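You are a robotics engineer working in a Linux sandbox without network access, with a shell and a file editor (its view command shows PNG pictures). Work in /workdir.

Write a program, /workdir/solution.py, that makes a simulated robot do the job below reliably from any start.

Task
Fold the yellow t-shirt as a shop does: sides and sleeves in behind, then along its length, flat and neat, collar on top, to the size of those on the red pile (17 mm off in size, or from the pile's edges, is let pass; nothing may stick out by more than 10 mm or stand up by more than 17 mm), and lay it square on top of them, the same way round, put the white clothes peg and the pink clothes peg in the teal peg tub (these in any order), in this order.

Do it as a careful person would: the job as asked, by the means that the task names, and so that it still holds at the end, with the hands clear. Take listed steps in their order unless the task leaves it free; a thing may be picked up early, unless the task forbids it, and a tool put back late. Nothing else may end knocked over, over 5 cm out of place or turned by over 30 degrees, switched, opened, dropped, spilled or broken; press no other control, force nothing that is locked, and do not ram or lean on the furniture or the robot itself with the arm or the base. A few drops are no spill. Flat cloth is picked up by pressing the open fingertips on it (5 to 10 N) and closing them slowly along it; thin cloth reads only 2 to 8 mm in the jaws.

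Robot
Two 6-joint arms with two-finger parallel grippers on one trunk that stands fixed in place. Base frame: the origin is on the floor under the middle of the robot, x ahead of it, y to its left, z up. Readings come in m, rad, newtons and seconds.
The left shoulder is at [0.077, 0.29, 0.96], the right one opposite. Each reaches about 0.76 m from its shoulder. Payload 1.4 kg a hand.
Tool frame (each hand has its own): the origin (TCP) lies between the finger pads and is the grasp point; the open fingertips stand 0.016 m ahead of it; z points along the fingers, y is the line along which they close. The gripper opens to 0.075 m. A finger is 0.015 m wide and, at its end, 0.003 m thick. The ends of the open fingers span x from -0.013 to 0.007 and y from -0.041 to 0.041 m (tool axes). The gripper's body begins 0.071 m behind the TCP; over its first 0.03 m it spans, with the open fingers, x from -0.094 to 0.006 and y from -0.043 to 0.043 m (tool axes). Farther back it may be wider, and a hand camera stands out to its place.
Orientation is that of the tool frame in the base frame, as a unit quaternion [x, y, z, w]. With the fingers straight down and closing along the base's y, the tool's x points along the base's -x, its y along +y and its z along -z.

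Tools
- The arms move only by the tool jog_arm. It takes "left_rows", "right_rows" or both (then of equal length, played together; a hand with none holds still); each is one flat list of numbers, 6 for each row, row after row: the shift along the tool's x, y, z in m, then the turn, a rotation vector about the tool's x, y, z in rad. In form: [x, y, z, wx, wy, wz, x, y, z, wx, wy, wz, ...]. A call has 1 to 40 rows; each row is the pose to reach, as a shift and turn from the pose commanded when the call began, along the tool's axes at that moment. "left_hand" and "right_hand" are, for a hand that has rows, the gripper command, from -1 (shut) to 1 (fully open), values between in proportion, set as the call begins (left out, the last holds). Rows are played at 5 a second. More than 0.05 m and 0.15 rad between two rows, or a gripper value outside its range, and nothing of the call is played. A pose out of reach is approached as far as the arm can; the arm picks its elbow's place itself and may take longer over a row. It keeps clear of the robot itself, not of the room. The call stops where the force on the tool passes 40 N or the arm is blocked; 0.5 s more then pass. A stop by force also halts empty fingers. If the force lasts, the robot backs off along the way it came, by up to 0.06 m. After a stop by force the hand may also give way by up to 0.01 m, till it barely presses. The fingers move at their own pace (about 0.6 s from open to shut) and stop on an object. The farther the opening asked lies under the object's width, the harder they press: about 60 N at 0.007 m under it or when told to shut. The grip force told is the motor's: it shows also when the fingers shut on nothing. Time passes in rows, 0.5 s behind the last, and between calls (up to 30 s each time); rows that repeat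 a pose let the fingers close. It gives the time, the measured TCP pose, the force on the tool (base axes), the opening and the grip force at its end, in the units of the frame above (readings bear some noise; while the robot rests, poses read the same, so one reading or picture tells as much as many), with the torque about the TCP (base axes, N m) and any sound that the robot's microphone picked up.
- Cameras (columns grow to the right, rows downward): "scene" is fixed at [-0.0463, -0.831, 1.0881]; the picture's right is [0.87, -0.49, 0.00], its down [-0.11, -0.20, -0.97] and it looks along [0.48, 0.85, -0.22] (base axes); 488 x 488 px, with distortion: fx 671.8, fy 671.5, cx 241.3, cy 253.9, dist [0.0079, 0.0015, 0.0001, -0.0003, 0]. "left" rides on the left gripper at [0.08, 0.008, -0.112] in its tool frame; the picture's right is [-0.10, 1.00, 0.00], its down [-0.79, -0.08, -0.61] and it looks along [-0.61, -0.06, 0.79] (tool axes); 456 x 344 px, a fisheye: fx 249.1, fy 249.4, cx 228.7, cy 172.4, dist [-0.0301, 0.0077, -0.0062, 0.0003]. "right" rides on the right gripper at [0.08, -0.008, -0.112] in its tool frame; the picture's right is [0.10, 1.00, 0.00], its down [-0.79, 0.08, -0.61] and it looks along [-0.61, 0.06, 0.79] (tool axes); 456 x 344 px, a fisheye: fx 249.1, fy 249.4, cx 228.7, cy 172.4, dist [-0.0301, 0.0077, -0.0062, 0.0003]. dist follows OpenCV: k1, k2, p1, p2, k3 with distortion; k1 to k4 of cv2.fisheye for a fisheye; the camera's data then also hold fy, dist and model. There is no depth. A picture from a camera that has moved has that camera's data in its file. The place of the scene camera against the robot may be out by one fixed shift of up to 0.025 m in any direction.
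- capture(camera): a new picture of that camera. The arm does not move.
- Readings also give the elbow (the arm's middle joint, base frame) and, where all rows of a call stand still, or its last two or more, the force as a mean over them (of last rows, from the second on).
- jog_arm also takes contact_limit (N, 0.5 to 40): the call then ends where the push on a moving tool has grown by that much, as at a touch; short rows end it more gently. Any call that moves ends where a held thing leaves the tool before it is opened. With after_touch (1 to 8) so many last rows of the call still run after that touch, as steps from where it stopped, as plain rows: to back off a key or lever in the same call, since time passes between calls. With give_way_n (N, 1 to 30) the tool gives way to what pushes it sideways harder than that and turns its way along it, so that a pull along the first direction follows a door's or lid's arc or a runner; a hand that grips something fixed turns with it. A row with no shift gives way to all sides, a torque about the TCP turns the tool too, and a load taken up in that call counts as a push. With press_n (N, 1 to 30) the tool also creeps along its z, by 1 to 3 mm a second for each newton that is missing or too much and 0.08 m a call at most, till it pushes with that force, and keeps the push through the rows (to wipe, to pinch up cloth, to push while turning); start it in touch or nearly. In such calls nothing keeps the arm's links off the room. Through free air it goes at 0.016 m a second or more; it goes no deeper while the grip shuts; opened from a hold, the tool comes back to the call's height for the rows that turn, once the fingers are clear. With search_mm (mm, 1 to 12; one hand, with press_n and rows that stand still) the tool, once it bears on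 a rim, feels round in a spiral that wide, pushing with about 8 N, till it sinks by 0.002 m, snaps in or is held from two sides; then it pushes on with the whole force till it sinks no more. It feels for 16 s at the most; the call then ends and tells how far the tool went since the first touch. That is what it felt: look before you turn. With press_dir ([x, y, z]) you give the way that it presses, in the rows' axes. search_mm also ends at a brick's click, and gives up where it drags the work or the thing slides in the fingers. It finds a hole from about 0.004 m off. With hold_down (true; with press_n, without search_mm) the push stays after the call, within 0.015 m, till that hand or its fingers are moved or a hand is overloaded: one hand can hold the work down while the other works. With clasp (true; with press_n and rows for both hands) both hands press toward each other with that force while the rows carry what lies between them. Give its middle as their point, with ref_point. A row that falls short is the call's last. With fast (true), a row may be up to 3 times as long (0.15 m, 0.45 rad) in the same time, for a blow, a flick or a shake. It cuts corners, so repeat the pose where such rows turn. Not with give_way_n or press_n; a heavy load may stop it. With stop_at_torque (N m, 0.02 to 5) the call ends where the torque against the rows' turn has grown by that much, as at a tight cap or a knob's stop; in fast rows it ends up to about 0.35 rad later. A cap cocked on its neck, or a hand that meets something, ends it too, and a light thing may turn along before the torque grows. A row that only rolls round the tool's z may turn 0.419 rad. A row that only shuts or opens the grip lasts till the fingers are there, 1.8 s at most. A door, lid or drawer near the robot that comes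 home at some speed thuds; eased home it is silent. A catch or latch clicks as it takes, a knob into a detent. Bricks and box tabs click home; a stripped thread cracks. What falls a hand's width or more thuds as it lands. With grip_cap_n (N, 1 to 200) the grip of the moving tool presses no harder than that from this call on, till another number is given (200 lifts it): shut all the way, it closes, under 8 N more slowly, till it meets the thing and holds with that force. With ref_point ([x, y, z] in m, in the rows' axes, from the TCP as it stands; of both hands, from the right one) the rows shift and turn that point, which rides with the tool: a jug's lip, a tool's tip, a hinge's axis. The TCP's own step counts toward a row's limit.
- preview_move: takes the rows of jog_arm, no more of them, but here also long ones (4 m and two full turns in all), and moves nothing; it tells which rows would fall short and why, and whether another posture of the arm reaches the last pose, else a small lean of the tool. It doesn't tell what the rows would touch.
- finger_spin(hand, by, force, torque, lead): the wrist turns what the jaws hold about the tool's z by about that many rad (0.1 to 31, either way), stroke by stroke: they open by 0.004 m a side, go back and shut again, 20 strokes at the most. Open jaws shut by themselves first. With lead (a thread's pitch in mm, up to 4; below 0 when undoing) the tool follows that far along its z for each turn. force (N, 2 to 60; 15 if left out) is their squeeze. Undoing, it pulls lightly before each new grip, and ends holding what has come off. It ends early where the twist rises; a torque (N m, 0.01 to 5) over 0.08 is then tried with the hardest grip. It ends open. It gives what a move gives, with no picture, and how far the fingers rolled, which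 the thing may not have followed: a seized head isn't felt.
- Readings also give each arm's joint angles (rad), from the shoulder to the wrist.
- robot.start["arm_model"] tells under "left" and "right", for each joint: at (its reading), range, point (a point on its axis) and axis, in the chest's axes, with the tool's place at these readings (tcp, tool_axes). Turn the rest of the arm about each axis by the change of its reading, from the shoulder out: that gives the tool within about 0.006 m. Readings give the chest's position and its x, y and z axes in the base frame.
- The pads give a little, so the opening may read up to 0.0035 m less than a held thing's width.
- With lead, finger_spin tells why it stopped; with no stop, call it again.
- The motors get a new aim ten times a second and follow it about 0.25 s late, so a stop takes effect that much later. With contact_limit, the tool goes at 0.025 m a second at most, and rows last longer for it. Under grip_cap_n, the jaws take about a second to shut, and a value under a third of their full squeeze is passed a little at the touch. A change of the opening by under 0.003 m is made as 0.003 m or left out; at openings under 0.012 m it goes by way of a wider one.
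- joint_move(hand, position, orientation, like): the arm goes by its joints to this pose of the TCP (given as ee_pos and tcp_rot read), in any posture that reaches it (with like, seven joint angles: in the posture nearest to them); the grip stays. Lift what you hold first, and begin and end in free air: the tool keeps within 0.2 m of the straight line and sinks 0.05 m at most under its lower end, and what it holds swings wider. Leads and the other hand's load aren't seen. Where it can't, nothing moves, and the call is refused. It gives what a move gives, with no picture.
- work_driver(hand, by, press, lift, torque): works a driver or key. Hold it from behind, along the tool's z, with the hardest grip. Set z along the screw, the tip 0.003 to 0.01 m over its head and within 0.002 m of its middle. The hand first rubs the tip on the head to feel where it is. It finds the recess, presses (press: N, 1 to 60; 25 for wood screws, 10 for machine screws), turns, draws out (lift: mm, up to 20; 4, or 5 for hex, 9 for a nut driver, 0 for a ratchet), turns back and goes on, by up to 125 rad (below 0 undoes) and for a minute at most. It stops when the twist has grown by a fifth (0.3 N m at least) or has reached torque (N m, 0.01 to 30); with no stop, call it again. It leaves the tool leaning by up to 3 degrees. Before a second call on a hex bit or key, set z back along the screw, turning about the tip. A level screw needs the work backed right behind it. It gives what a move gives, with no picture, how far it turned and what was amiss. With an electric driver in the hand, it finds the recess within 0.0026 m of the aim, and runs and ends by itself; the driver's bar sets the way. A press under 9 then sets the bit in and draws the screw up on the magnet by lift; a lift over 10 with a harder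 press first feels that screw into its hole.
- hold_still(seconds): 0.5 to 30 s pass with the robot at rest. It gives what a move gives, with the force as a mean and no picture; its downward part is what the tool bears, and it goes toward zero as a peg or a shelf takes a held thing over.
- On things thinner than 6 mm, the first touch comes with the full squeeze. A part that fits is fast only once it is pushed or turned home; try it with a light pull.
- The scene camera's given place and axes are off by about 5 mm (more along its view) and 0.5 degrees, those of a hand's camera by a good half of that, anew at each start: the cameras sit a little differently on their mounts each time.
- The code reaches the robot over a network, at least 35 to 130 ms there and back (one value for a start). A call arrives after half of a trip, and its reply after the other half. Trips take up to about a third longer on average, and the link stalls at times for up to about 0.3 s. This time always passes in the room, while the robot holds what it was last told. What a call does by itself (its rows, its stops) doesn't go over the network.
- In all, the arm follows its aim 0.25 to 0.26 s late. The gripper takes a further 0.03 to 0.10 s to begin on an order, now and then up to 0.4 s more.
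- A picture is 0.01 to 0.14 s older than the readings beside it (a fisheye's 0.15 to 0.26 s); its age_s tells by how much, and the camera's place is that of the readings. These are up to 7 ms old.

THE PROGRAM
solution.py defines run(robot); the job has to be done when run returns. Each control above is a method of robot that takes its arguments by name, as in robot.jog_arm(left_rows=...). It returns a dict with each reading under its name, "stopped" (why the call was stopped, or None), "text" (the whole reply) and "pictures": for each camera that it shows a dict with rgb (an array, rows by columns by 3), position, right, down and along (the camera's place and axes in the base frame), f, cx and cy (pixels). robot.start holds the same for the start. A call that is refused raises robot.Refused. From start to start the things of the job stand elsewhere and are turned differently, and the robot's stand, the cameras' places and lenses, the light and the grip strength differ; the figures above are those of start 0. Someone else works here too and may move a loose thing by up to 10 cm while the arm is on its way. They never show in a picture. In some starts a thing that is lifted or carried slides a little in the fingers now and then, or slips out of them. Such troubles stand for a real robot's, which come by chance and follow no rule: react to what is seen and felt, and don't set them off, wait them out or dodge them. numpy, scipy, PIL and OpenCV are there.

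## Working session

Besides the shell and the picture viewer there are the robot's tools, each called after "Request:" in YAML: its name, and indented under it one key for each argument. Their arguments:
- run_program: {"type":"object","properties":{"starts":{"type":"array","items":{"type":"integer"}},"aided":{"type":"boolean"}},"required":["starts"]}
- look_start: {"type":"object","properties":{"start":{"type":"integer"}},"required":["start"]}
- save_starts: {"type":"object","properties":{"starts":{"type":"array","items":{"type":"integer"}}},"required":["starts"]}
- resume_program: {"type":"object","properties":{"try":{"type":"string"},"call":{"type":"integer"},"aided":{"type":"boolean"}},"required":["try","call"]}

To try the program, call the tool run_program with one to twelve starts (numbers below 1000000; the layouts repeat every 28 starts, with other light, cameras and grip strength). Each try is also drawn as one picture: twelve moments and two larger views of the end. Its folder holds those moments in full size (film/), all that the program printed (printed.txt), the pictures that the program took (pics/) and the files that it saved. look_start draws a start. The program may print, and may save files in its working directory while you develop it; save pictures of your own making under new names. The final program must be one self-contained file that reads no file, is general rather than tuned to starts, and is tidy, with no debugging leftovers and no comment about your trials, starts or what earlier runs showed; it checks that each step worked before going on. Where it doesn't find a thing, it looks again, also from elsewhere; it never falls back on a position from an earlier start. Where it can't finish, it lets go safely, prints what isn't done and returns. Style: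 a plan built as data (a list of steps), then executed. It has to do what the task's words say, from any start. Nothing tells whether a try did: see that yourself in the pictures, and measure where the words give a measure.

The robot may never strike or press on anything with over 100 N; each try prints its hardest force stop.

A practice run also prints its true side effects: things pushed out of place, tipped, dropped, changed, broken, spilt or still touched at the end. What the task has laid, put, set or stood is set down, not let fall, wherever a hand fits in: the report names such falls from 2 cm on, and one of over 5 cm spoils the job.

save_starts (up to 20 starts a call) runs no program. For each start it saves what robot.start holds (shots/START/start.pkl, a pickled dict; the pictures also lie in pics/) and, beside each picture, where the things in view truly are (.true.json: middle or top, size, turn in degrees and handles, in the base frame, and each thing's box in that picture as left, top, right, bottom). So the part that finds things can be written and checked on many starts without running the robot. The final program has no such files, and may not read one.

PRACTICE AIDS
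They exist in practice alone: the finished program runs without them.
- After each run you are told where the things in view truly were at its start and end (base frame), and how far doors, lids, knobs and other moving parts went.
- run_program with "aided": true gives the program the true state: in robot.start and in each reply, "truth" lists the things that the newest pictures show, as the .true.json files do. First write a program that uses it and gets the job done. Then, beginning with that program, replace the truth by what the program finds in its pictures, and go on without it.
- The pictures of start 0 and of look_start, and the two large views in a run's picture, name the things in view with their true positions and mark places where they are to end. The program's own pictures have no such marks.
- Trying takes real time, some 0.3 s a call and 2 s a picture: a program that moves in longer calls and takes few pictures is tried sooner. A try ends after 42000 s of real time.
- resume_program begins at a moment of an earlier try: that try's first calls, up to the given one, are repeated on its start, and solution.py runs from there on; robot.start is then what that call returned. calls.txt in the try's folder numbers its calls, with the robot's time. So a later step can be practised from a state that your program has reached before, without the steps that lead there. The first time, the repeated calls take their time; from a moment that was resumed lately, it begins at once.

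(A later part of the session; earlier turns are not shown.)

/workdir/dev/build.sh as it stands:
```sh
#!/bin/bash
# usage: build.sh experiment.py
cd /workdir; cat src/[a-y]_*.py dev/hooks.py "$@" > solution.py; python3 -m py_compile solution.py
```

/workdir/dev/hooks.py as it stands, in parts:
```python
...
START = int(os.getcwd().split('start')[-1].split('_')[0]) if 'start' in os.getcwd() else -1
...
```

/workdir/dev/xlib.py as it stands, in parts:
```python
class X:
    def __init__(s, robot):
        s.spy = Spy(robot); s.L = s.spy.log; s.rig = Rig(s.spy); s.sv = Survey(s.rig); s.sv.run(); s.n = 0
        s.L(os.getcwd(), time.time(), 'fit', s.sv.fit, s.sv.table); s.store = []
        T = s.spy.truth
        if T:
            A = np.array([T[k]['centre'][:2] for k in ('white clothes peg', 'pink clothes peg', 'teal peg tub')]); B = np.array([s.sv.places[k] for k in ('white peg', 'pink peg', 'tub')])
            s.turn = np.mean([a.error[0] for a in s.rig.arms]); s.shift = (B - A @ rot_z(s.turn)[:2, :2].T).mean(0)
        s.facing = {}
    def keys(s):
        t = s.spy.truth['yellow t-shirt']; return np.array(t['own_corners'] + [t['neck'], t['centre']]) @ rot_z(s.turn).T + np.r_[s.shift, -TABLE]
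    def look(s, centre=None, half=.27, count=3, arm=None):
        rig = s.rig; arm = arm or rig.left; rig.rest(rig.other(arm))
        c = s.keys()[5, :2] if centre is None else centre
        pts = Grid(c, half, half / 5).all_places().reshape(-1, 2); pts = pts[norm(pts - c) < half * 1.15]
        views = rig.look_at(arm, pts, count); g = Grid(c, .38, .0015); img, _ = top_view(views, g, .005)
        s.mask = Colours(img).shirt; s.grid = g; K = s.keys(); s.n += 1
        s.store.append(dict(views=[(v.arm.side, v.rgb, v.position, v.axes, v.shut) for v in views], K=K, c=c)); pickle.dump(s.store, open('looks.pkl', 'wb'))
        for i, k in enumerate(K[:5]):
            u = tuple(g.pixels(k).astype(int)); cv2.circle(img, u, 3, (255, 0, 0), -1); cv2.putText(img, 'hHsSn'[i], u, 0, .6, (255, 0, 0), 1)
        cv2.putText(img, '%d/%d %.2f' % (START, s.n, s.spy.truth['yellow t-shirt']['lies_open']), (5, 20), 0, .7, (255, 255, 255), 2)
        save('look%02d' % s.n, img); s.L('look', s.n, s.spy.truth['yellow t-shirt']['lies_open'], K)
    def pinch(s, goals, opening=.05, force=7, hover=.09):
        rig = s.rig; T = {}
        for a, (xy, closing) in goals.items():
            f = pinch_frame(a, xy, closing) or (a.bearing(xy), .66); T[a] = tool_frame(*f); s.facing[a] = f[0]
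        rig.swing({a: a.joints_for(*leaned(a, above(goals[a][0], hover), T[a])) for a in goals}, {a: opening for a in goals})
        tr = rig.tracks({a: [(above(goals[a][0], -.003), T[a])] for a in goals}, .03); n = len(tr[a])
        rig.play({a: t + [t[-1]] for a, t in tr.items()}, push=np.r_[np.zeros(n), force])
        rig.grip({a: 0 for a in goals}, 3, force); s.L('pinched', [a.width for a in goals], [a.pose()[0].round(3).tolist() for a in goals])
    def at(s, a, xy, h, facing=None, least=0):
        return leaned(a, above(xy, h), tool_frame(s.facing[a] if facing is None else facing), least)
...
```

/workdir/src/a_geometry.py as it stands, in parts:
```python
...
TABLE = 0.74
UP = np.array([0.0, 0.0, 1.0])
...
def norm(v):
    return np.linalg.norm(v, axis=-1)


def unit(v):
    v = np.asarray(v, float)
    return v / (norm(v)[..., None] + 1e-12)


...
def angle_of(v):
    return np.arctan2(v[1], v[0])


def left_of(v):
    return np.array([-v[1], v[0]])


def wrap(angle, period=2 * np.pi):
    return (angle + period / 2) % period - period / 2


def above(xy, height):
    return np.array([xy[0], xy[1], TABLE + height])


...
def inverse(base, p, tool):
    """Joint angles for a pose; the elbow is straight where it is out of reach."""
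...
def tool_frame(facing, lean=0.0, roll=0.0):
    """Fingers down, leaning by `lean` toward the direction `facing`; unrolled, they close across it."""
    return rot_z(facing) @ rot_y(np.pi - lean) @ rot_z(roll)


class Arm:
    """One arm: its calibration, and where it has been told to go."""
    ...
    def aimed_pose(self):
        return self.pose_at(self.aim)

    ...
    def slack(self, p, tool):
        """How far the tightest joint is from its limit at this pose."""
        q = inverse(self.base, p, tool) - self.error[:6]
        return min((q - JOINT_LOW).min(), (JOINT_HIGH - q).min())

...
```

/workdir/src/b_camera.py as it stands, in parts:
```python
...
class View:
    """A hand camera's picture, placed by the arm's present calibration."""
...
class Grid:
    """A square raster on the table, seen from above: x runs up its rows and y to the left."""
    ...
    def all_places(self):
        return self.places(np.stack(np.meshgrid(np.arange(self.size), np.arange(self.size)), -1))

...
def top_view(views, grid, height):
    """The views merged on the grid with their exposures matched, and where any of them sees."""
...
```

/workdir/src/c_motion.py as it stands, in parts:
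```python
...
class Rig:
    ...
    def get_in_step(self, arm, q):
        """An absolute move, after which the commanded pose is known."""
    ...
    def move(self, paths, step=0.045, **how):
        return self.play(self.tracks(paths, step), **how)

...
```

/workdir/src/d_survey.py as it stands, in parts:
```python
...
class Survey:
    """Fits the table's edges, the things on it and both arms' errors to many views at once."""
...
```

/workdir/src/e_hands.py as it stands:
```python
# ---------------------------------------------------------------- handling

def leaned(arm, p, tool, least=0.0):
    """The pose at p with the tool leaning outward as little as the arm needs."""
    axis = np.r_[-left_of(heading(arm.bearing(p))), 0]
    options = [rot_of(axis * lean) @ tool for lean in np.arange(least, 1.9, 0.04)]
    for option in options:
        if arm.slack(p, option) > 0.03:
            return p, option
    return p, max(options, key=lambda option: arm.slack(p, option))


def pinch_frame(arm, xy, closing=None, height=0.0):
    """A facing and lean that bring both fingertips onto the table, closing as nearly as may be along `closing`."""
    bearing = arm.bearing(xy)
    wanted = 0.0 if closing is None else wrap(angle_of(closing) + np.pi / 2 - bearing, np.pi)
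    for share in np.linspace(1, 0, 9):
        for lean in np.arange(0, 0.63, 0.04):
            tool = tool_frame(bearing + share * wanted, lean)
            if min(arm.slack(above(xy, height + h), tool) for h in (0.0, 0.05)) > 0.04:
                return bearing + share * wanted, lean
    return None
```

View /workdir/pics/tmp.png

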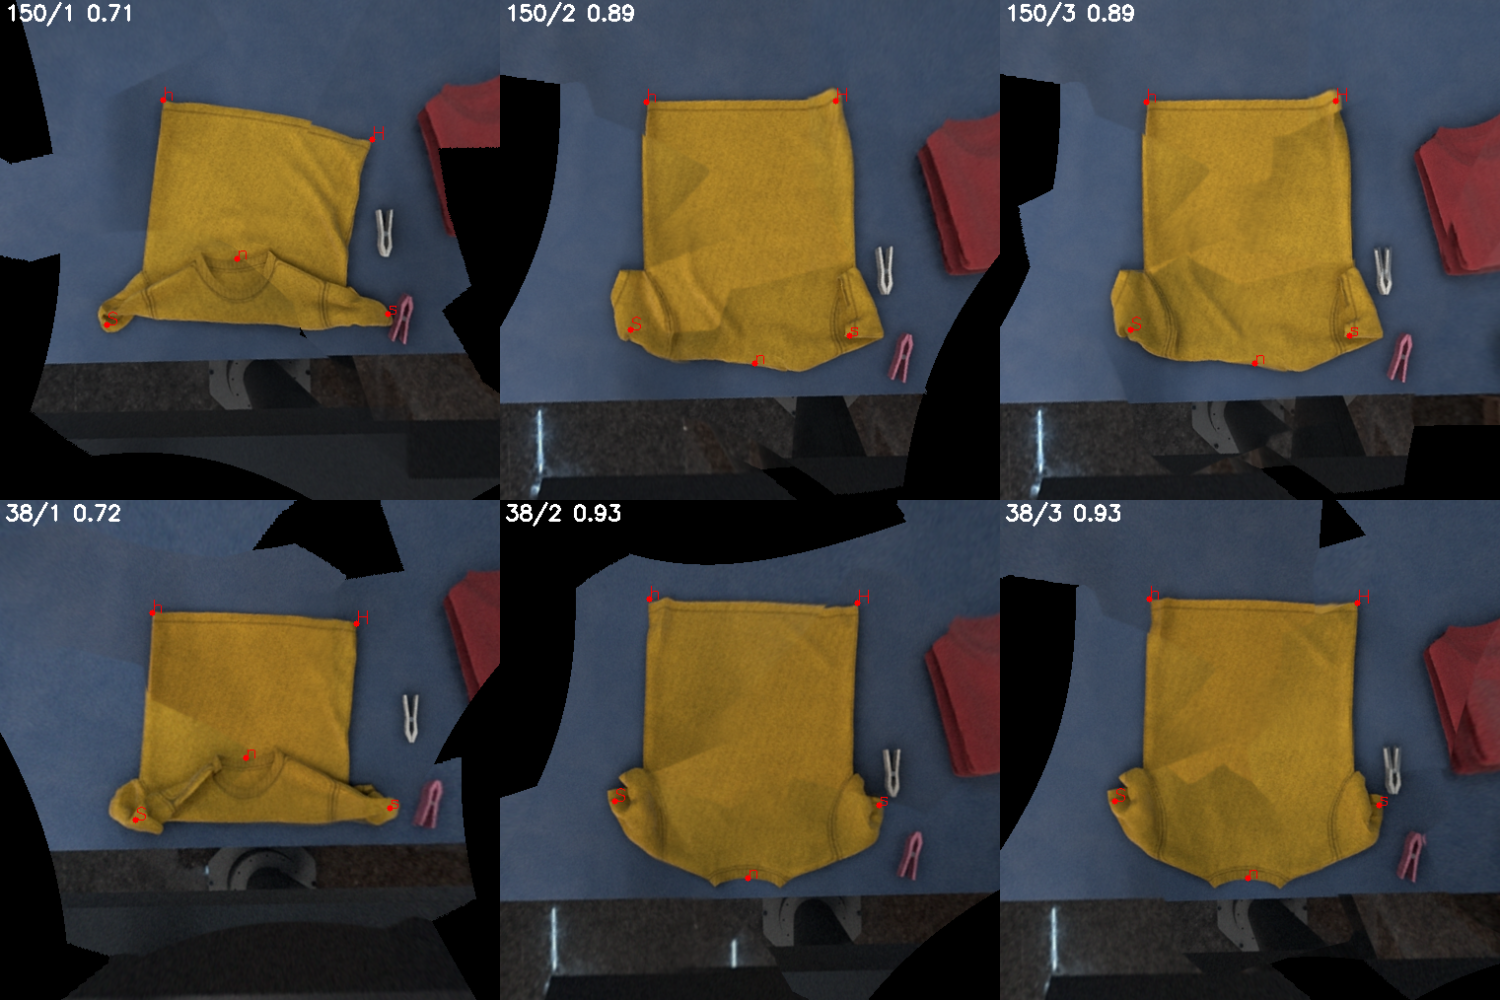

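```bash
cd /workdir && ls runs/009_start38 && tail -n 28 runs/009_start38/calls.txt | cut -c1-200; cat dev/summ.py; python3 dev/summ.py | cut -c1-220
```

```text
calls.txt
film
film.png
log.txt
look01.png
look02.png
look03.png
looks.pkl
pics
printed.txt
solution.py
205 251.6 s jog_arm
206 251.6 s capture
207 255.3 s jog_arm
208 255.4 s capture
209 257.9 s jog_arm
210 259.6 s jog_arm
211 261.0 s jog_arm
212 263.5 s jog_arm
213 263.6 s capture
214 267.2 s jog_arm
215 268.9 s jog_arm
216 271.2 s jog_arm
217 273.6 s jog_arm
218 273.7 s capture
219 276.9 s jog_arm
220 277.0 s capture
221 278.8 s jog_arm
222 278.9 s capture
223 280.3 s jog_arm
224 280.4 s capture
225 282.2 s jog_arm
226 282.3 s capture
227 285.3 s jog_arm
228 285.4 s capture
229 287.4 s jog_arm
230 287.5 s capture
231 289.1 s jog_arm
232 289.3 s capture
import json,glob,pickle,numpy as np
for s in range(28):
    th={}
    for c in ['scene','left','right']:
        for t in json.load(open(f'shots/{s}/pics/000_{c}.true.json'))['things']:
            t.pop('box',None)
            th[json.dumps(t)]=t
    d=pickle.load(open(f'shots/{s}/start.pkl','rb'))
    print('==',s,d['left_ee_pos'],d['right_ee_pos'],d['chest position'],d['pictures']['scene']['position'],d['pictures']['scene']['along'],d['pictures']['scene']['f'],d['pictures']['left']['f'])
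    for t in sorted(th.values(),key=lambda t:t['name']):
        if 'top' in t: continue
        if 'corners' in t: print('  ',t['name'],t['centre'],t['top_z'],t['lies_open'])
        else: print('  ',t['name'],t['centre'],t['size'],t['yaw'],t['foot_top_z'])
== 0 [0.3006, 0.1365, 0.974] [0.2757, -0.4439, 0.974] [0.0002, -0.0001, 0.9599] [-0.0463 -0.831   1.0881] [ 0.4766  0.8499 -0.2246] 671.8 249.1
   folded red t-shirt [0.592, -0.113, 0.771] [0.189, 0.229, 0.021] -83.0 [0.761, 0.782]
   folded red t-shirt [0.592, -0.105, 0.75] [0.189, 0.229, 0.021] -85.0 [0.738, 0.762]
   pink clothes peg [0.395, -0.083, 0.748] [0.07, 0.021, 0.016] -3.0 [0.74, 0.756]
   teal peg tub [0.381, -0.232, 0.76] [0.11, 0.075, 0.04] -80.0 [0.74, 0.78]
   white clothes peg [0.462, 0.08, 0.748] [0.07, 0.021, 0.016] -107.0 [0.74, 0.756]
   yellow t-shirt [0.548, 0.274, 0.766] 0.813 0.24
== 1 [0.3412, 0.1968, 0.9751] [0.2824, -0.4334, 0.9732] [0.0001, -0.0, 0.96] [ 0.0671 -0.8344  1.2831] [ 0.2529  0.8589 -0.4454] 671.8 249.1
   folded red t-shirt [0.611, -0.092, 0.771] [0.189, 0.229, 0.021] -105.0 [0.761, 0.782]
   folded red t-shirt [0.609, -0.089, 0.75] [0.189, 0.229, 0.021] -108.0 [0.738, 0.762]
   pink clothes peg [0.394, -0.064, 0.748] [0.07, 0.021, 0.016] 43.0 [0.74, 0.756]
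   teal peg tub [0.341, -0.218, 0.76] [0.11, 0.075, 0.04] -83.0 [0.74, 0.78]
   white clothes peg [0.339, 0.044, 0.748] [0.07, 0.021, 0.016] 112.0 [0.74, 0.756]
   yellow t-shirt [0.54, 0.334, 0.766] 0.813 0.24
== 2 [0.2881, 0.3082, 0.9742] [0.3166, -0.3468, 0.974] [-0.0, 0.0, 0.96] [ 1.1086 -0.1401  1.1954] [-0.9005  0.2008 -0.3857] 406.9 249.1
   pink clothes peg [0.519, 0.107, 0.748] [0.07, 0.021, 0.016] -178.0 [0.74, 0.756]
   white clothes peg [0.396, 0.236, 0.748] [0.07, 0.021, 0.016] -72.0 [0.74, 0.756]
   yellow t-shirt [0.373, 0.488, 0.766] 0.813 0.24
== 3 [0.2737, 0.0118, 0.9763] [0.3093, -0.2393, 1.0076] [0.0002, 0.0002, 0.9598] [ 0.2933 -0.8492  1.1981] [ 0.0218  0.9033 -0.4284] 549.9 249.1
   folded red t-shirt [0.599, -0.29, 0.771] [0.189, 0.229, 0.021] -81.0 [0.761, 0.782]
   folded red t-shirt [0.598, -0.281, 0.75] [0.189, 0.229, 0.021] -84.0 [0.738, 0.762]
   pink clothes peg [0.379, -0.244, 0.748] [0.07, 0.021, 0.016] 145.0 [0.74, 0.756]
   teal peg tub [0.374, -0.352, 0.76] [0.11, 0.075, 0.04] -104.0 [0.74, 0.78]
   white clothes peg [0.333, -0.132, 0.748] [0.07, 0.021, 0.016] 33.0 [0.74, 0.756]
   yellow t-shirt [0.596, 0.038, 0.766] 0.813 0.24
== 4 [0.3366, 0.2019, 0.9753] [0.3143, -0.1138, 0.9754] [0.0002, -0.0, 0.9602] [-0.0944  1.0614  1.134 ] [ 0.3881 -0.9027 -0.186 ] 671.8 249.1
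   folded red t-shirt [0.607, -0.126, 0.771] [0.189, 0.229, 0.021] -90.0 [0.761, 0.782]
   folded red t-shirt [0.606, -0.123, 0.75] [0.189, 0.229, 0.021] -93.0 [0.738, 0.762]
   pink clothes peg [0.349, -0.091, 0.748] [0.07, 0.021, 0.016] -65.0 [0.74, 0.756]
   teal peg tub [0.357, -0.208, 0.76] [0.11, 0.075, 0.04] -90.0 [0.74, 0.78]
   white clothes peg [0.412, 0.062, 0.748] [0.07, 0.021, 0.016] -171.0 [0.74, 0.756]
   yellow t-shirt [0.471, 0.214, 0.766] 0.813 0.24
== 5 [0.2878, 0.3303, 0.9734] [0.3155, -0.3463, 0.9685] [0.0001, -0.0002, 0.9599] [ 1.065  -0.2032  1.2644] [-0.834   0.2859 -0.472 ] 387.6 249.1
   pink clothes peg [0.523, 0.15, 0.748] [0.07, 0.021, 0.016] 42.0 [0.74, 0.756]
   white clothes peg [0.443, 0.189, 0.748] [0.07, 0.021, 0.016] 49.0 [0.74, 0.756]
   yellow t-shirt [0.381, 0.432, 0.766] 0.813 0.24
== 6 [0.2724, 0.0322, 0.9757] [0.3325, -0.213, 0.9749] [0.0, 0.0, 0.96] [ 0.4422 -0.9254  1.1171] [-0.0799  0.9491 -0.3045] 634.3 249.1
   folded red t-shirt [0.695, -0.279, 0.771] [0.189, 0.229, 0.021] -102.0 [0.761, 0.782]
   folded red t-shirt [0.693, -0.278, 0.75] [0.189, 0.229, 0.021] -105.0 [0.738, 0.762]
   pink clothes peg [0.424, -0.228, 0.748] [0.07, 0.021, 0.016] 3.0 [0.74, 0.756]
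   teal peg tub [0.437, -0.352, 0.76] [0.11, 0.075, 0.04] -99.0 [0.74, 0.78]
   white clothes peg [0.435, -0.135, 0.748] [0.07, 0.021, 0.016] -66.0 [0.74, 0.756]
   yellow t-shirt [0.683, 0.154, 0.766] 0.813 0.24
== 7 [0.3127, 0.1177, 0.9754] [0.2994, -0.145, 0.9752] [-0.0001, 0.0001, 0.96] [ 0.3747 -0.8376  1.0762] [-0.1262  0.9567 -0.2624] 639.3 249.1
   folded red t-shirt [0.583, -0.134, 0.771] [0.189, 0.229, 0.021] -107.0 [0.761, 0.782]
   folded red t-shirt [0.582, -0.13, 0.75] [0.189, 0.229, 0.021] -109.0 [0.738, 0.762]
   pink clothes peg [0.343, -0.173, 0.748] [0.07, 0.021, 0.016] -145.0 [0.74, 0.756]
   teal peg tub [0.362, -0.295, 0.76] [0.11, 0.075, 0.04] -178.0 [0.74, 0.78]
   white clothes peg [0.316, -0.075, 0.748] [0.07, 0.021, 0.016] -134.0 [0.74, 0.756]
   yellow t-shirt [0.452, 0.19, 0.766] 0.813 0.24
== 8 [0.3207, 0.2275, 1.0] [0.2607, -0.0773, 0.9753] [0.0001, -0.0001, 0.9601] [ 0.1019 -1.0406  1.3818] [ 0.1896  0.8867 -0.4217] 671.8 249.1
   folded red t-shirt [0.567, -0.151, 0.771] [0.189, 0.229, 0.021] -90.0 [0.761, 0.782]
   folded red t-shirt [0.565, -0.149, 0.75] [0.189, 0.229, 0.021] -93.0 [0.738, 0.762]
   pink clothes peg [0.44, 0.005, 0.748] [0.07, 0.021, 0.016] -2.0 [0.74, 0.756]
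   teal peg tub [0.337, -0.217, 0.76] [0.11, 0.075, 0.04] -102.0 [0.74, 0.78]
   white clothes peg [0.318, 0.006, 0.748] [0.07, 0.021, 0.016] -90.0 [0.74, 0.756]
   yellow t-shirt [0.507, 0.295, 0.766] 0.813 0.24
== 9 [0.2705, 0.0459, 0.9756] [0.3029, -0.2512, 1.028] [0.0001, -0.0002, 0.96] [0.6486 0.5435 1.1706] [-0.4501 -0.7934 -0.4098] 620.3 249.1
   folded red t-shirt [0.614, -0.169, 0.771] [0.189, 0.229, 0.021] -86.0 [0.761, 0.782]
   folded red t-shirt [0.615, -0.164, 0.75] [0.189, 0.229, 0.021] -89.0 [0.738, 0.762]
   pink clothes peg [0.362, -0.227, 0.748] [0.07, 0.021, 0.016] 34.0 [0.74, 0.756]
   teal peg tub [0.412, -0.34, 0.76] [0.11, 0.075, 0.04] -101.0 [0.74, 0.78]
   white clothes peg [0.383, -0.105, 0.748] [0.07, 0.021, 0.016] 130.0 [0.74, 0.756]
   yellow t-shirt [0.552, 0.088, 0.766] 0.813 0.24
== 10 [0.2655, 0.0595, 0.9757] [0.3254, -0.2166, 0.9753] [0.0001, -0.0, 0.9602] [0.6657 0.6009 1.0406] [-0.5345 -0.8233 -0.1913] 574.0 249.1
   folded red t-shirt [0.52, -0.238, 0.771] [0.189, 0.229, 0.021] -77.0 [0.761, 0.782]
   folded red t-shirt [0.519, -0.229, 0.75] [0.189, 0.229, 0.021] -80.0 [0.738, 0.762]
   pink clothes peg [0.276, -0.098, 0.748] [0.07, 0.021, 0.016] -15.0 [0.74, 0.756]
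   teal peg tub [0.277, -0.319, 0.76] [0.11, 0.075, 0.04] -89.0 [0.74, 0.78]
   white clothes peg [0.404, -0.076, 0.748] [0.07, 0.021, 0.016] 179.0 [0.74, 0.756]
   yellow t-shirt [0.532, 0.137, 0.766] 0.813 0.24
== 11 [0.3075, 0.1301, 1.0076] [0.254, -0.4721, 0.9733] [0.0, 0.0002, 0.9601] [ 0.7749 -0.7652  1.1947] [-0.5663  0.7074 -0.423 ] 540.6 249.1
   folded red t-shirt [0.669, 0.063, 0.771] [0.189, 0.229, 0.021] -31.0 [0.761, 0.782]
   folded red t-shirt [0.662, 0.069, 0.75] [0.189, 0.229, 0.021] -33.0 [0.738, 0.762]
   pink clothes peg [0.514, -0.182, 0.748] [0.07, 0.021, 0.016] 21.0 [0.74, 0.756]
   white clothes peg [0.467, -0.072, 0.748] [0.07, 0.021, 0.016] -18.0 [0.74, 0.756]
   yellow t-shirt [0.405, 0.173, 0.766] 0.813 0.24
== 12 [0.2959, 0.1565, 0.9746] [0.3168, -0.1089, 0.9755] [-0.0001, 0.0001, 0.96] [0.314  0.7702 1.1429] [ 0.0744 -0.9391 -0.3356] 628.5 249.1
   folded red t-shirt [0.626, -0.048, 0.771] [0.189, 0.229, 0.021] -96.0 [0.761, 0.782]
   folded red t-shirt [0.624, -0.05, 0.75] [0.189, 0.229, 0.021] -99.0 [0.738, 0.762]
   pink clothes peg [0.365, -0.018, 0.748] [0.07, 0.021, 0.016] -23.0 [0.74, 0.756]
   teal peg tub [0.37, -0.201, 0.76] [0.11, 0.075, 0.04] -126.0 [0.74, 0.78]
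   white clothes peg [0.396, 0.067, 0.748] [0.07, 0.021, 0.016] 21.0 [0.74, 0.756]
   yellow t-shirt [0.492, 0.261, 0.766] 0.813 0.24
== 13 [0.3143, 0.1074, 0.9757] [0.2642, -0.4635, 0.9735] [0.0002, 0.0, 0.9602] [ 1.112  -0.2214  1.249 ] [-0.8523  0.141  -0.5037] 444.8 249.1
   pink clothes peg [0.536, -0.129, 0.748] [0.07, 0.021, 0.016] -173.0 [0.74, 0.756]
   white clothes peg [0.468, -0.018, 0.748] [0.07, 0.021, 0.016] -16.0 [0.74, 0.756]
   yellow t-shirt [0.449, 0.173, 0.766] 0.813 0.24
== 14 [0.3024, 0.1369, 0.9753] [0.2539, -0.4768, 1.0312] [0.0, 0.0001, 0.9599] [ 0.9227 -0.6481  1.1741] [-0.7315  0.5454 -0.4091] 484.1 249.1
   folded red t-shirt [0.628, 0.047, 0.771] [0.189, 0.229, 0.021] -14.0 [0.761, 0.782]
   folded red t-shirt [0.626, 0.043, 0.75] [0.189, 0.229, 0.021] -17.0 [0.738, 0.762]
   pink clothes peg [0.522, -0.187, 0.748] [0.07, 0.021, 0.016] 41.0 [0.74, 0.756]
   white clothes peg [0.463, -0.109, 0.748] [0.07, 0.021, 0.016] -86.0 [0.74, 0.756]
   yellow t-shirt [0.422, 0.18, 0.766] 0.813 0.24
== 15 [0.3092, 0.3803, 0.9744] [0.3151, -0.354, 0.9735] [0.0, -0.0, 0.9599] [-0.2405  0.6612  1.2586] [ 0.6965 -0.5962 -0.3993] 542.4 249.1
   folded red t-shirt [0.621, 0.283, 0.771] [0.189, 0.229, 0.021] -68.0 [0.761, 0.782]
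   folded red t-shirt [0.613, 0.288, 0.75] [0.189, 0.229, 0.021] -71.0 [0.738, 0.762]
   pink clothes peg [0.527, 0.086, 0.748] [0.07, 0.021, 0.016] 32.0 [0.74, 0.756]
   white clothes peg [0.438, 0.174, 0.748] [0.07, 0.021, 0.016] 68.0 [0.74, 0.756]
   yellow t-shirt [0.419, 0.421, 0.766] 0.813 0.24
== 16 [0.2965, 0.1518, 0.9754] [0.2828, -0.439, 0.9741] [-0.0001, 0.0, 0.9601] [ 1.137  -0.1429  1.0457] [-0.9709  0.094  -0.2203] 433.4 249.1
   pink clothes peg [0.491, -0.089, 0.748] [0.07, 0.021, 0.016] 30.0 [0.74, 0.756]
   white clothes peg [0.463, 0.005, 0.748] [0.07, 0.021, 0.016] -65.0 [0.74, 0.756]
   yellow t-shirt [0.414, 0.307, 0.766] 0.813 0.24
== 17 [0.3084, 0.1252, 0.975] [0.2571, -0.4714, 0.9728] [0.0, 0.0001, 0.9599] [ 0.7296 -0.7676  1.2335] [-0.5057  0.7289 -0.4615] 528.5 249.1
   folded red t-shirt [0.666, 0.056, 0.771] [0.189, 0.229, 0.021] -21.0 [0.761, 0.782]
   folded red t-shirt [0.663, 0.055, 0.75] [0.189, 0.229, 0.021] -24.0 [0.738, 0.762]
   pink clothes peg [0.5, -0.202, 0.748] [0.07, 0.021, 0.016] -152.0 [0.74, 0.756]
   white clothes peg [0.378, -0.042, 0.748] [0.07, 0.021, 0.016] -168.0 [0.74, 0.756]
   yellow t-shirt [0.428, 0.175, 0.766] 0.813 0.24
== 18 [0.2971, 0.4416, 1.0276] [0.272, 0.0232, 0.9762] [-0.0, -0.0, 0.9601] [ 1.3067 -0.2829  1.3326] [-0.8106  0.4284 -0.3992] 671.8 249.1
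   folded red t-shirt [0.627, 0.361, 0.771] [0.189, 0.229, 0.021] -31.0 [0.761, 0.782]
   folded red t-shirt [0.62, 0.367, 0.75] [0.189, 0.229, 0.021] -34.0 [0.738, 0.762]
   pink clothes peg [0.45, 0.173, 0.748] [0.07, 0.021, 0.016] 13.0 [0.74, 0.756]
   teal peg tub [0.581, 0.101, 0.76] [0.11, 0.075, 0.04] -46.0 [0.74, 0.78]
   white clothes peg [0.392, 0.259, 0.748] [0.07, 0.021, 0.016] 38.0 [0.74, 0.756]
   yellow t-shirt [0.338, 0.479, 0.766] 0.813 0.24
== 19 [0.2618, 0.0825, 0.9998] [0.2533, -0.4743, 0.9728] [-0.0, -0.0001, 0.96] [0.3701 0.6797 1.0757] [ 0.0559 -0.9748 -0.2161] 618.2 249.1
   pink clothes peg [0.413, -0.115, 0.748] [0.07, 0.021, 0.016] -11.0 [0.74, 0.756]
   teal peg tub [0.391, -0.316, 0.76] [0.11, 0.075, 0.04] -99.0 [0.74, 0.78]
   white clothes peg [0.449, -0.034, 0.748] [0.07, 0.021, 0.016] -68.0 [0.74, 0.756]
   yellow t-shirt [0.507, 0.124, 0.766] 0.813 0.24
== 20 [0.2638, 0.0673, 0.9756] [0.2917, -0.1609, 1.0284] [0.0, 0.0002, 0.9599] [ 0.6761 -0.725   1.174 ] [-0.4362  0.8198 -0.3709] 592.3 249.1
   folded red t-shirt [0.58, -0.114, 0.771] [0.189, 0.229, 0.021] -61.0 [0.761, 0.782]
   folded red t-shirt [0.576, -0.116, 0.75] [0.189, 0.229, 0.021] -64.0 [0.738, 0.762]
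   pink clothes peg [0.372, -0.088, 0.748] [0.07, 0.021, 0.016] -104.0 [0.74, 0.756]
   teal peg tub [0.327, -0.292, 0.76] [0.11, 0.075, 0.04] 103.0 [0.74, 0.78]
   white clothes peg [0.283, -0.176, 0.748] [0.07, 0.021, 0.016] 86.0 [0.74, 0.756]
   yellow t-shirt [0.534, 0.133, 0.766] 0.813 0.24
== 21 [0.2654, 0.0696, 0.9753] [0.2856, -0.1714, 1.0223] [0.0001, 0.0, 0.9598] [ 0.8459 -0.572   1.2182] [-0.6395  0.642  -0.4229] 511.5 249.1
   folded red t-shirt [0.566, -0.133, 0.771] [0.189, 0.229, 0.021] -61.0 [0.761, 0.782]
   folded red t-shirt [0.563, -0.135, 0.75] [0.189, 0.229, 0.021] -63.0 [0.738, 0.762]
   pink clothes peg [0.339, -0.209, 0.748] [0.07, 0.021, 0.016] 16.0 [0.74, 0.756]
   teal peg tub [0.35, -0.314, 0.76] [0.11, 0.075, 0.04] -94.0 [0.74, 0.78]
   white clothes peg [0.365, -0.126, 0.748] [0.07, 0.021, 0.016] -116.0 [0.74, 0.756]
   yellow t-shirt [0.456, 0.114, 0.766] 0.813 0.24
== 22 [0.3311, 0.2687, 0.9747] [0.2928, -0.4132, 0.9728] [-0.0001, -0.0, 0.96] [ 0.2893 -0.8995  1.1319] [ 0.0135  0.9606 -0.2775] 671.8 249.1
   pink clothes peg [0.491, 0.056, 0.748] [0.07, 0.021, 0.016] 32.0 [0.74, 0.756]
   teal peg tub [0.386, -0.145, 0.76] [0.11, 0.075, 0.04] -107.0 [0.74, 0.78]
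   white clothes peg [0.379, 0.014, 0.748] [0.07, 0.021, 0.016] 8.0 [0.74, 0.756]
   yellow t-shirt [0.589, 0.332, 0.766] 0.813 0.24
== 23 [0.2728, 0.0226, 0.9764] [0.3517, -0.275, 0.975] [-0.0001, 0.0, 0.9599] [0.6574 0.5619 1.0792] [-0.4351 -0.8674 -0.2414] 638.3 249.1
   folded red t-shirt [0.618, -0.213, 0.771] [0.189, 0.229, 0.021] -82.0 [0.761, 0.782]
   folded red t-shirt [0.618, -0.204, 0.75] [0.189, 0.229, 0.021] -84.0 [0.738, 0.762]
   pink clothes peg [0.342, -0.341, 0.748] [0.07, 0.021, 0.016] -23.0 [0.74, 0.756]
   teal peg tub [0.46, -0.412, 0.76] [0.11, 0.075, 0.04] -92.0 [0.74, 0.78]
   white clothes peg [0.392, -0.195, 0.748] [0.07, 0.021, 0.016] -123.0 [0.74, 0.756]
   yellow t-shirt [0.576, 0.036, 0.766] 0.813 0.24
== 24 [0.3184, 0.0947, 0.976] [0.3427, -0.1983, 0.9752] [0.0, -0.0, 0.9601] [0.8972 0.3784 1.2176] [-0.6802 -0.5551 -0.4788] 622.5 249.1
   folded red t-shirt [0.678, -0.182, 0.771] [0.189, 0.229, 0.021] -100.0 [0.761, 0.782]
   folded red t-shirt [0.676, -0.183, 0.75] [0.189, 0.229, 0.021] -103.0 [0.738, 0.762]
   pink clothes peg [0.418, -0.145, 0.748] [0.07, 0.021, 0.016] 150.0 [0.74, 0.756]
   teal peg tub [0.454, -0.288, 0.76] [0.11, 0.075, 0.04] -66.0 [0.74, 0.78]
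   white clothes peg [0.494, -0.101, 0.748] [0.07, 0.021, 0.016] -68.0 [0.74, 0.756]
   yellow t-shirt [0.603, 0.07, 0.766] 0.813 0.24
== 25 [0.2771, 0.1876, 1.0106] [0.2655, -0.0665, 0.9751] [-0.0001, -0.0001, 0.9599] [ 0.7058 -0.6189  1.2475] [-0.481   0.7492 -0.4553] 513.4 249.1
   folded red t-shirt [0.592, -0.079, 0.771] [0.189, 0.229, 0.021] -84.0 [0.761, 0.782]
   folded red t-shirt [0.593, -0.072, 0.75] [0.189, 0.229, 0.021] -87.0 [0.738, 0.762]
   pink clothes peg [0.355, -0.1, 0.748] [0.07, 0.021, 0.016] 172.0 [0.74, 0.756]
   teal peg tub [0.387, -0.203, 0.76] [0.11, 0.075, 0.04] -97.0 [0.74, 0.78]
   white clothes peg [0.323, 0.061, 0.748] [0.07, 0.021, 0.016] 61.0 [0.74, 0.756]
   yellow t-shirt [0.54, 0.303, 0.766] 0.813 0.24
== 26 [0.2679, 0.0563, 0.9999] [0.3659, -0.2183, 0.9749] [-0.0001, 0.0001, 0.96] [0.4158 1.0009 1.1065] [-0.0355 -0.9847 -0.1707] 671.8 249.1
   folded red t-shirt [0.644, -0.289, 0.771] [0.189, 0.229, 0.021] -78.0 [0.761, 0.782]
   folded red t-shirt [0.644, -0.28, 0.75] [0.189, 0.229, 0.021] -81.0 [0.738, 0.762]
   pink clothes peg [0.438, -0.194, 0.748] [0.07, 0.021, 0.016] -164.0 [0.74, 0.756]
   teal peg tub [0.43, -0.31, 0.76] [0.11, 0.075, 0.04] -90.0 [0.74, 0.78]
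   white clothes peg [0.368, -0.093, 0.748] [0.07, 0.021, 0.016] 87.0 [0.74, 0.756]
   yellow t-shirt [0.621, 0.062, 0.766] 0.813 0.24
== 27 [0.2689, 0.0487, 0.9756] [0.3275, -0.3155, 0.9749] [0.0001, -0.0001, 0.9599] [0.812  0.4884 1.074 ] [-0.6524 -0.7107 -0.2632] 574.0 249.1
   folded red t-shirt [0.577, -0.311, 0.771] [0.189, 0.229, 0.021] -59.0 [0.761, 0.782]
   folded red t-shirt [0.573, -0.312, 0.75] [0.189, 0.229, 0.021] -62.0 [0.738, 0.762]
   pink clothes peg [0.337, -0.264, 0.748] [0.07, 0.021, 0.016] -7.0 [0.74, 0.756]
   teal peg tub [0.343, -0.402, 0.76] [0.11, 0.075, 0.04] -68.0 [0.74, 0.78]
   white clothes peg [0.368, -0.167, 0.748] [0.07, 0.021, 0.016] 38.0 [0.74, 0.756]
   yellow t-shirt [0.592, 0.094, 0.766] 0.813 0.24
```

View /workdir/pics/layouts.png

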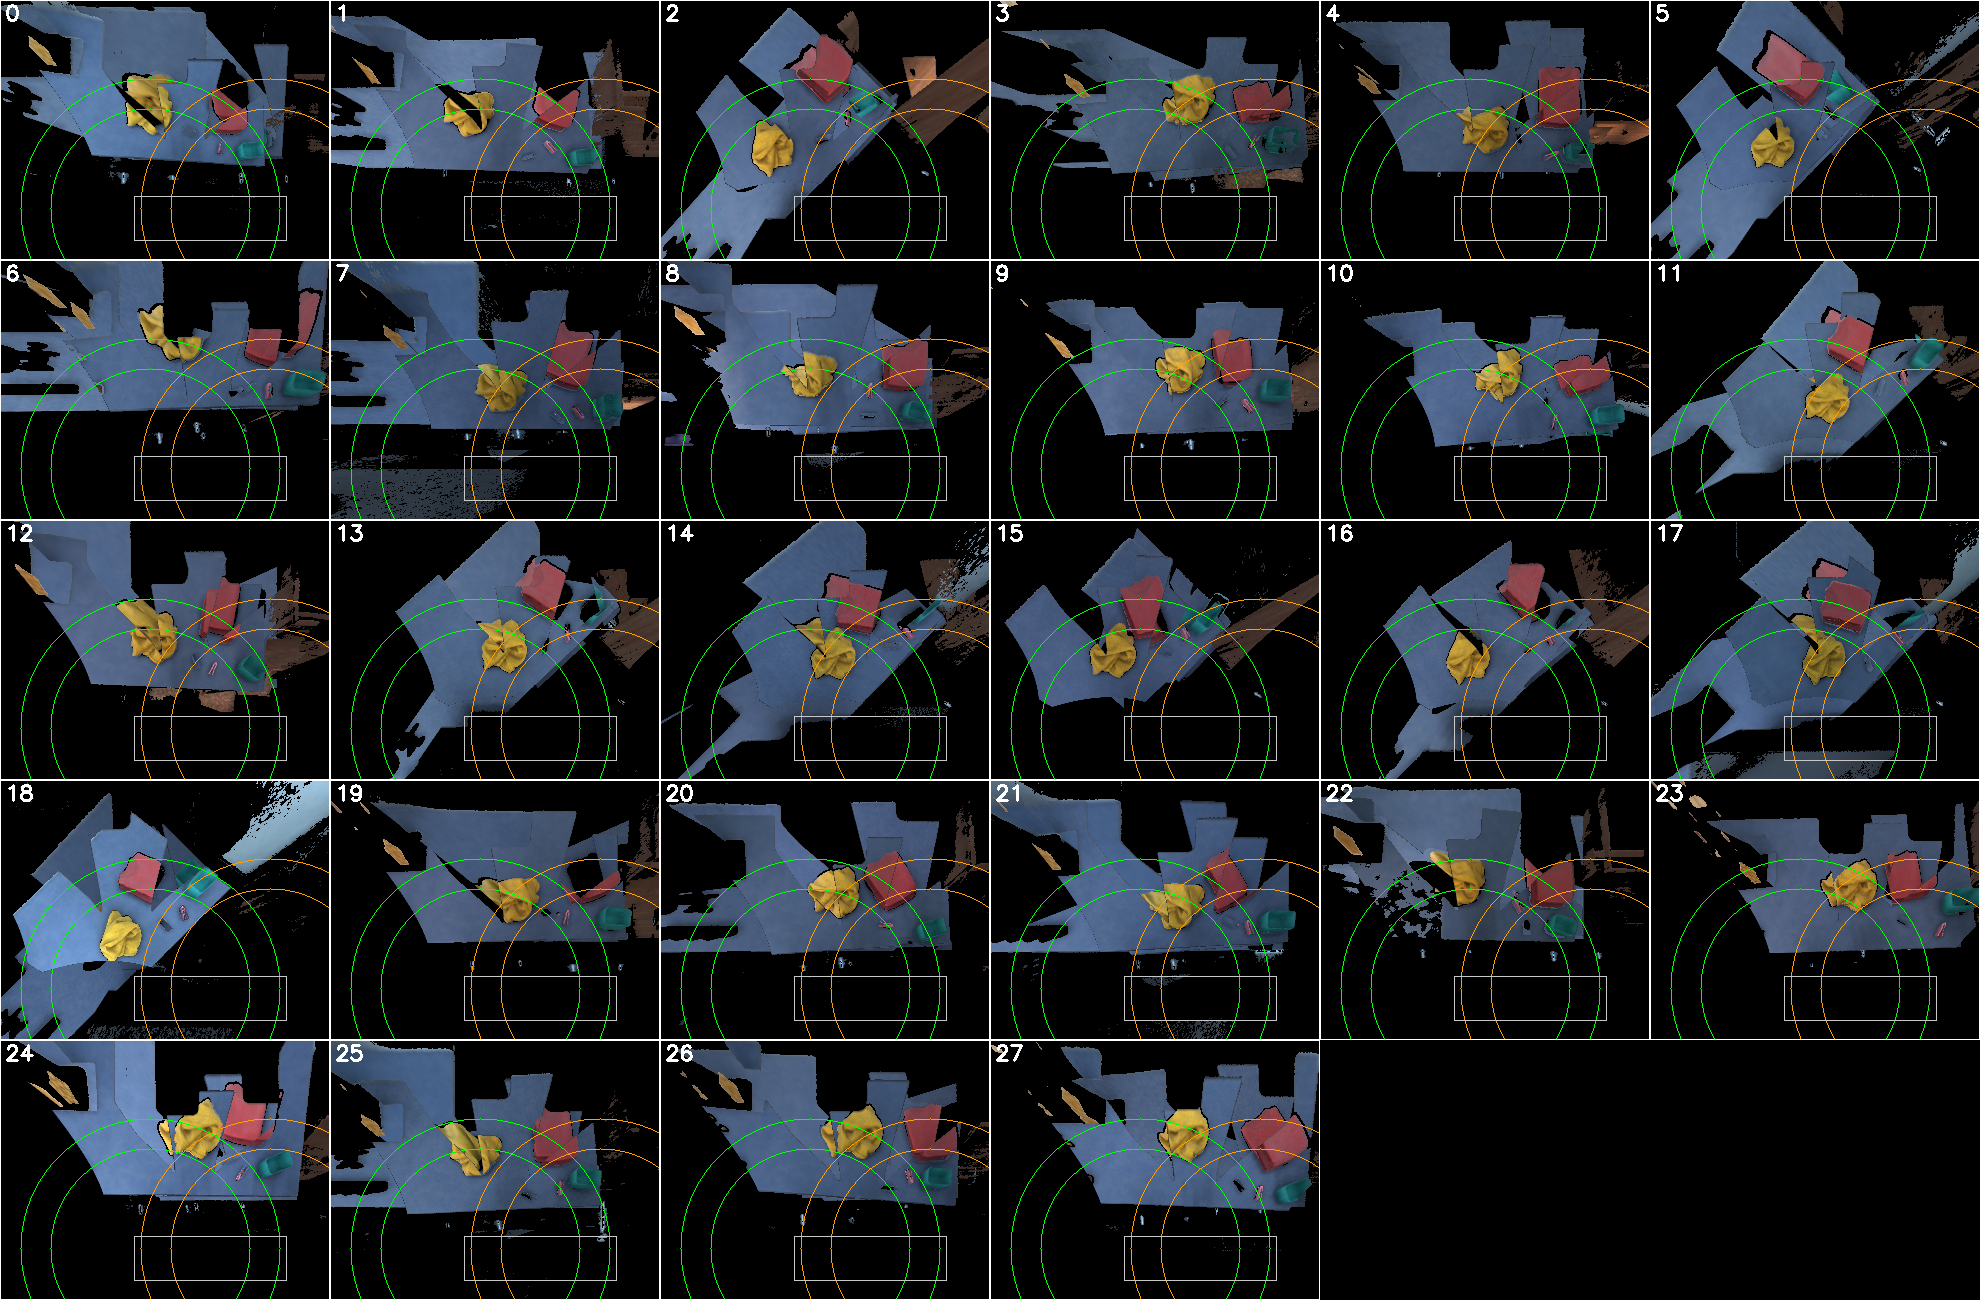

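```bash
cd /workdir && cat > dev/off.py <<'EOF'
# offline access to the sources and to saved looks
import glob,pickle,os,sys
exec(''.join(open(f).read() for f in sorted(glob.glob('/workdir/src/[a-y]_*.py'))))
def save(name, img): cv2.imwrite('/workdir/pics/'+name + '.png', np.clip(img[..., ::-1], 0, 255).astype(np.uint8))
_S=pickle.load(open('/workdir/shots/0/start.pkl','rb'))
ARMS={s:Arm(s,_S) for s in ('left','right')}
def views_of(look):
    out=[]
    for t in look['views']:
        v=View(ARMS[t[0]],t[1]); v.position,v.axes,v.shut=t[2:5]; out.append(v)
    return out
def looks(run): return pickle.load(open(glob.glob('/workdir/runs/'+run+'*/looks.pkl')[0],'rb'))
EOF
cat > /tmp/a.py <<'EOF'
exec(open('/workdir/dev/off.py').read())
L=looks('009')[-1]; g=Grid(L['c']+[.01,0],.25,.0005); img,_=top_view(views_of(L),g,.003); save('tmp',img*1.3); print(g.centre)
import json
for s in (0,1,5): 
    p=pickle.load(open(f'/workdir/shots/{s}/start.pkl','rb'))['pictures']['left']; print(p['f'],p['cx'],p['dist'])
EOF
python3 /tmp/a.py; cat runs/009_start38/pics/*left.json | head -c 600
```

```text
[0.4498506  0.15383494]
249.1 228.7 [-0.0301  0.0077 -0.0062  0.0003]
249.1 228.7 [-0.0301  0.0077 -0.0062  0.0003]
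249.1 228.7 [-0.0301  0.0077 -0.0062  0.0003]
{"position": [0.3468, 0.0587, 1.1771], "right": [0.7589, -0.3225, 0.5657], "down": [-0.5585, -0.769, 0.3109], "along": [0.3347, -0.552, -0.7637], "f": 249.1, "cx": 228.7, "cy": 172.4, "fy": 249.4, "dist": [-0.0301, 0.0077, -0.0062, 0.0003], "model": "fisheye", "age_s": 0.2}{"position": [0.3468, 0.0588, 1.1771], "right": [0.7589, -0.3225, 0.5657], "down": [-0.5585, -0.769, 0.3109], "along": [0.3347, -0.552, -0.7637], "f": 249.1, "cx": 228.7, "cy": 172.4, "fy": 249.4, "dist": [-0.0301, 0.0077, -0.0062, 0.0003], "model": "fisheye", "age_s": 0.2}{"position": [0.24, 0.4041, 1.1761], "right": [-0.40
```

View /workdir/pics/tmp.png

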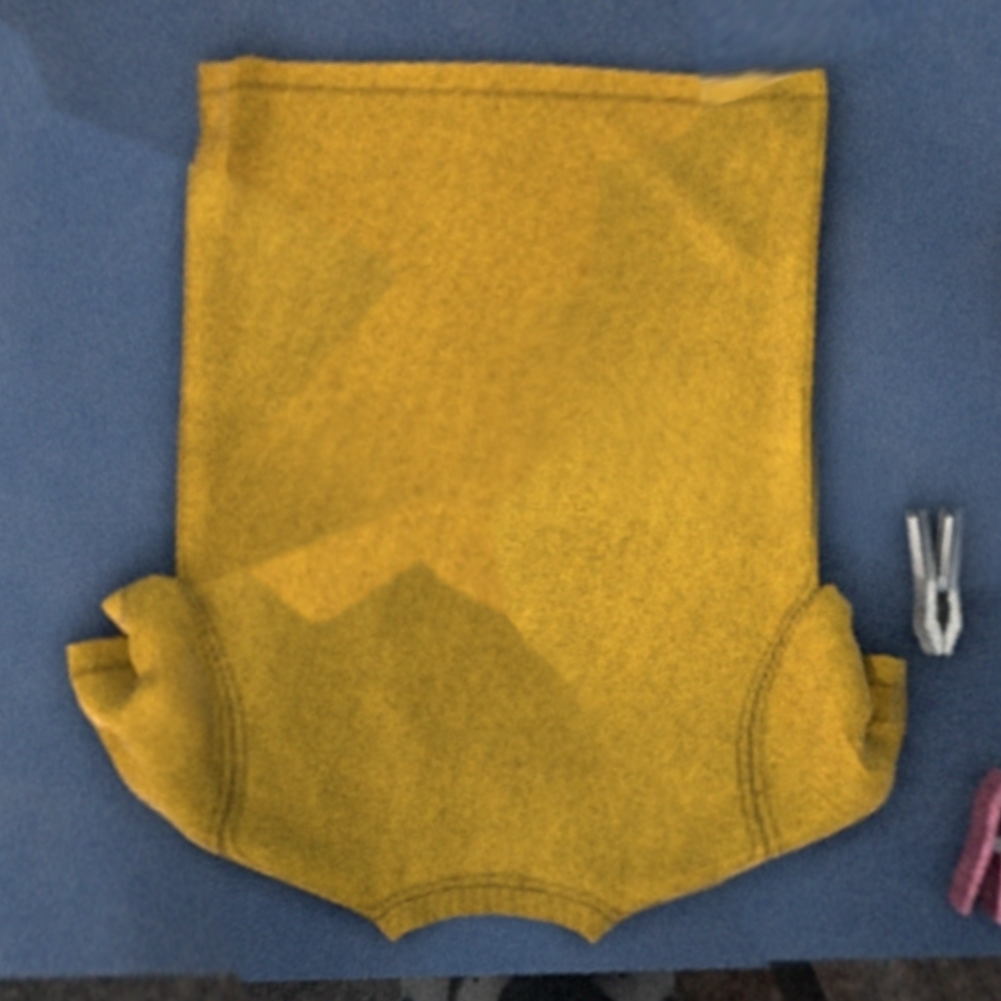

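```bash
cd /workdir
python3 - <<'EOF'
import re
s=open('dev/xlib.py').read()
s=s.replace("s.sv = Survey(s.rig); s.sv.run(); s.n = 0","""s.sv = Survey(s.rig); s.n = 0; cal = '/workdir/dev/cal/%d.pkl' % START
        if s.spy.calls and os.path.exists(cal):
            s.rig.left.error, s.rig.right.error, s.sv.table, s.sv.places, s.sv.fit, T = pickle.load(open(cal, 'rb')); s.spy.truth = {**T, **s.spy.truth}
            for a in s.rig.arms: s.rig.get_in_step(a, a.read.copy())
        else:
            s.sv.run(); pickle.dump((s.rig.left.error, s.rig.right.error, s.sv.table, s.sv.places, s.sv.fit, s.spy.truth), open(cal, 'wb'))""")
s=s.replace("g = Grid(c, .38, .0015)","g = Grid(c, half + .04, (half + .04) / 250)")
s=s.replace("s.L('look', s.n, s.spy.truth['yellow t-shirt']['lies_open'], K)","s.L('look', s.n, s.spy.truth['yellow t-shirt']['lies_open'], s.spy.truth['yellow t-shirt']['top_z'], K)")
s=s.replace("'%d/%d %.2f' % (START, s.n, s.spy.truth['yellow t-shirt']['lies_open'])","'%d/%d %.2f h%.0f' % (START, s.n, s.spy.truth['yellow t-shirt']['lies_open'], 1000 * (s.spy.truth['yellow t-shirt']['top_z'] - TABLE))")
s+='''    def fold(s, goals, opening=.025, rise=.9, end=.012, step=.025):
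        rig = s.rig; s.pinch({a: (g[0], g[2]) for a, g in goals.items()}, opening, hover=.05); P = {}
        for a, (p, q, _) in goals.items():
            d = norm(q - p) / 2
            P[a] = [s.at(a, p + (q - p) * t, h) for t, h in ((.04, .012), (.25, .6 * rise * d), (.5, rise * d), (.75, .6 * rise * d + .005), (1, end))]
        rig.move(P, step); s.L('release', [a.width for a in goals])
        rig.move({a: [a.aimed_pose(), leaned(a, a.aimed_pose()[0] + UP * .06, a.aimed_pose()[1])] for a in goals}, .015, jaws={a: .03 for a in goals})
'''
open('dev/xlib.py','w').write(s)
s=open('src/e_hands.py').read()
s=s[:s.index('def pinch_frame')]+'''def pinch_frame(arm, xy, closing=None, height=0.0):
    """A facing and lean that bring both fingertips onto the table, closing as nearly as may be along `closing`."""
    bearing = arm.bearing(xy)
    wanted = 0.0 if closing is None else wrap(angle_of(closing) + np.pi / 2 - bearing, np.pi)
    for bend in (1.0, 0.75, 0.5):
        for share in np.linspace(1, 0, 9):
            for lean in np.arange(0, 0.7, 0.04):
                tool = tool_frame(bearing + share * wanted, lean)
                if min(arm.slack(above(xy, height + h), tool) for h in (0.0, 0.05)) > 0.04 \\
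                        and inverse(arm.base, above(xy, height), tool)[2] > bend:
                    return bearing + share * wanted, lean
    return None


'''
open('src/e_hands.py','w').write(s)
EOF
mkdir -p dev/cal
cat > dev/x4.py <<'EOF'
def run(robot):
    x = X(robot); rig = x.rig; l, r = rig.arms
    K = x.keys(); o = K[:2, :2].mean(0); v = unit(K[4, :2] - o); u = left_of(v); c = o + v * .22
    x.look(c, .24, 2)
    def S(a, b): return o + u * a + v * b
    for side in (1, -1):
        P = x.grid.all_places()[ndimage.binary_erosion(x.mask, iterations=10)]; a = (P - o) @ u * side; p = P[a.argmax()]
        x.fold({l: (p, p - 2 * side * u * (a.max() - .095), v)}); x.look(c, .24, 2)
        x.fold({l: (S(side * .143, .014), S(side * .047, .014), v)}); x.look(c, .24, 2)
EOF
bash dev/build.sh dev/xlib.py dev/x4.py
```

```text
(no output)
```

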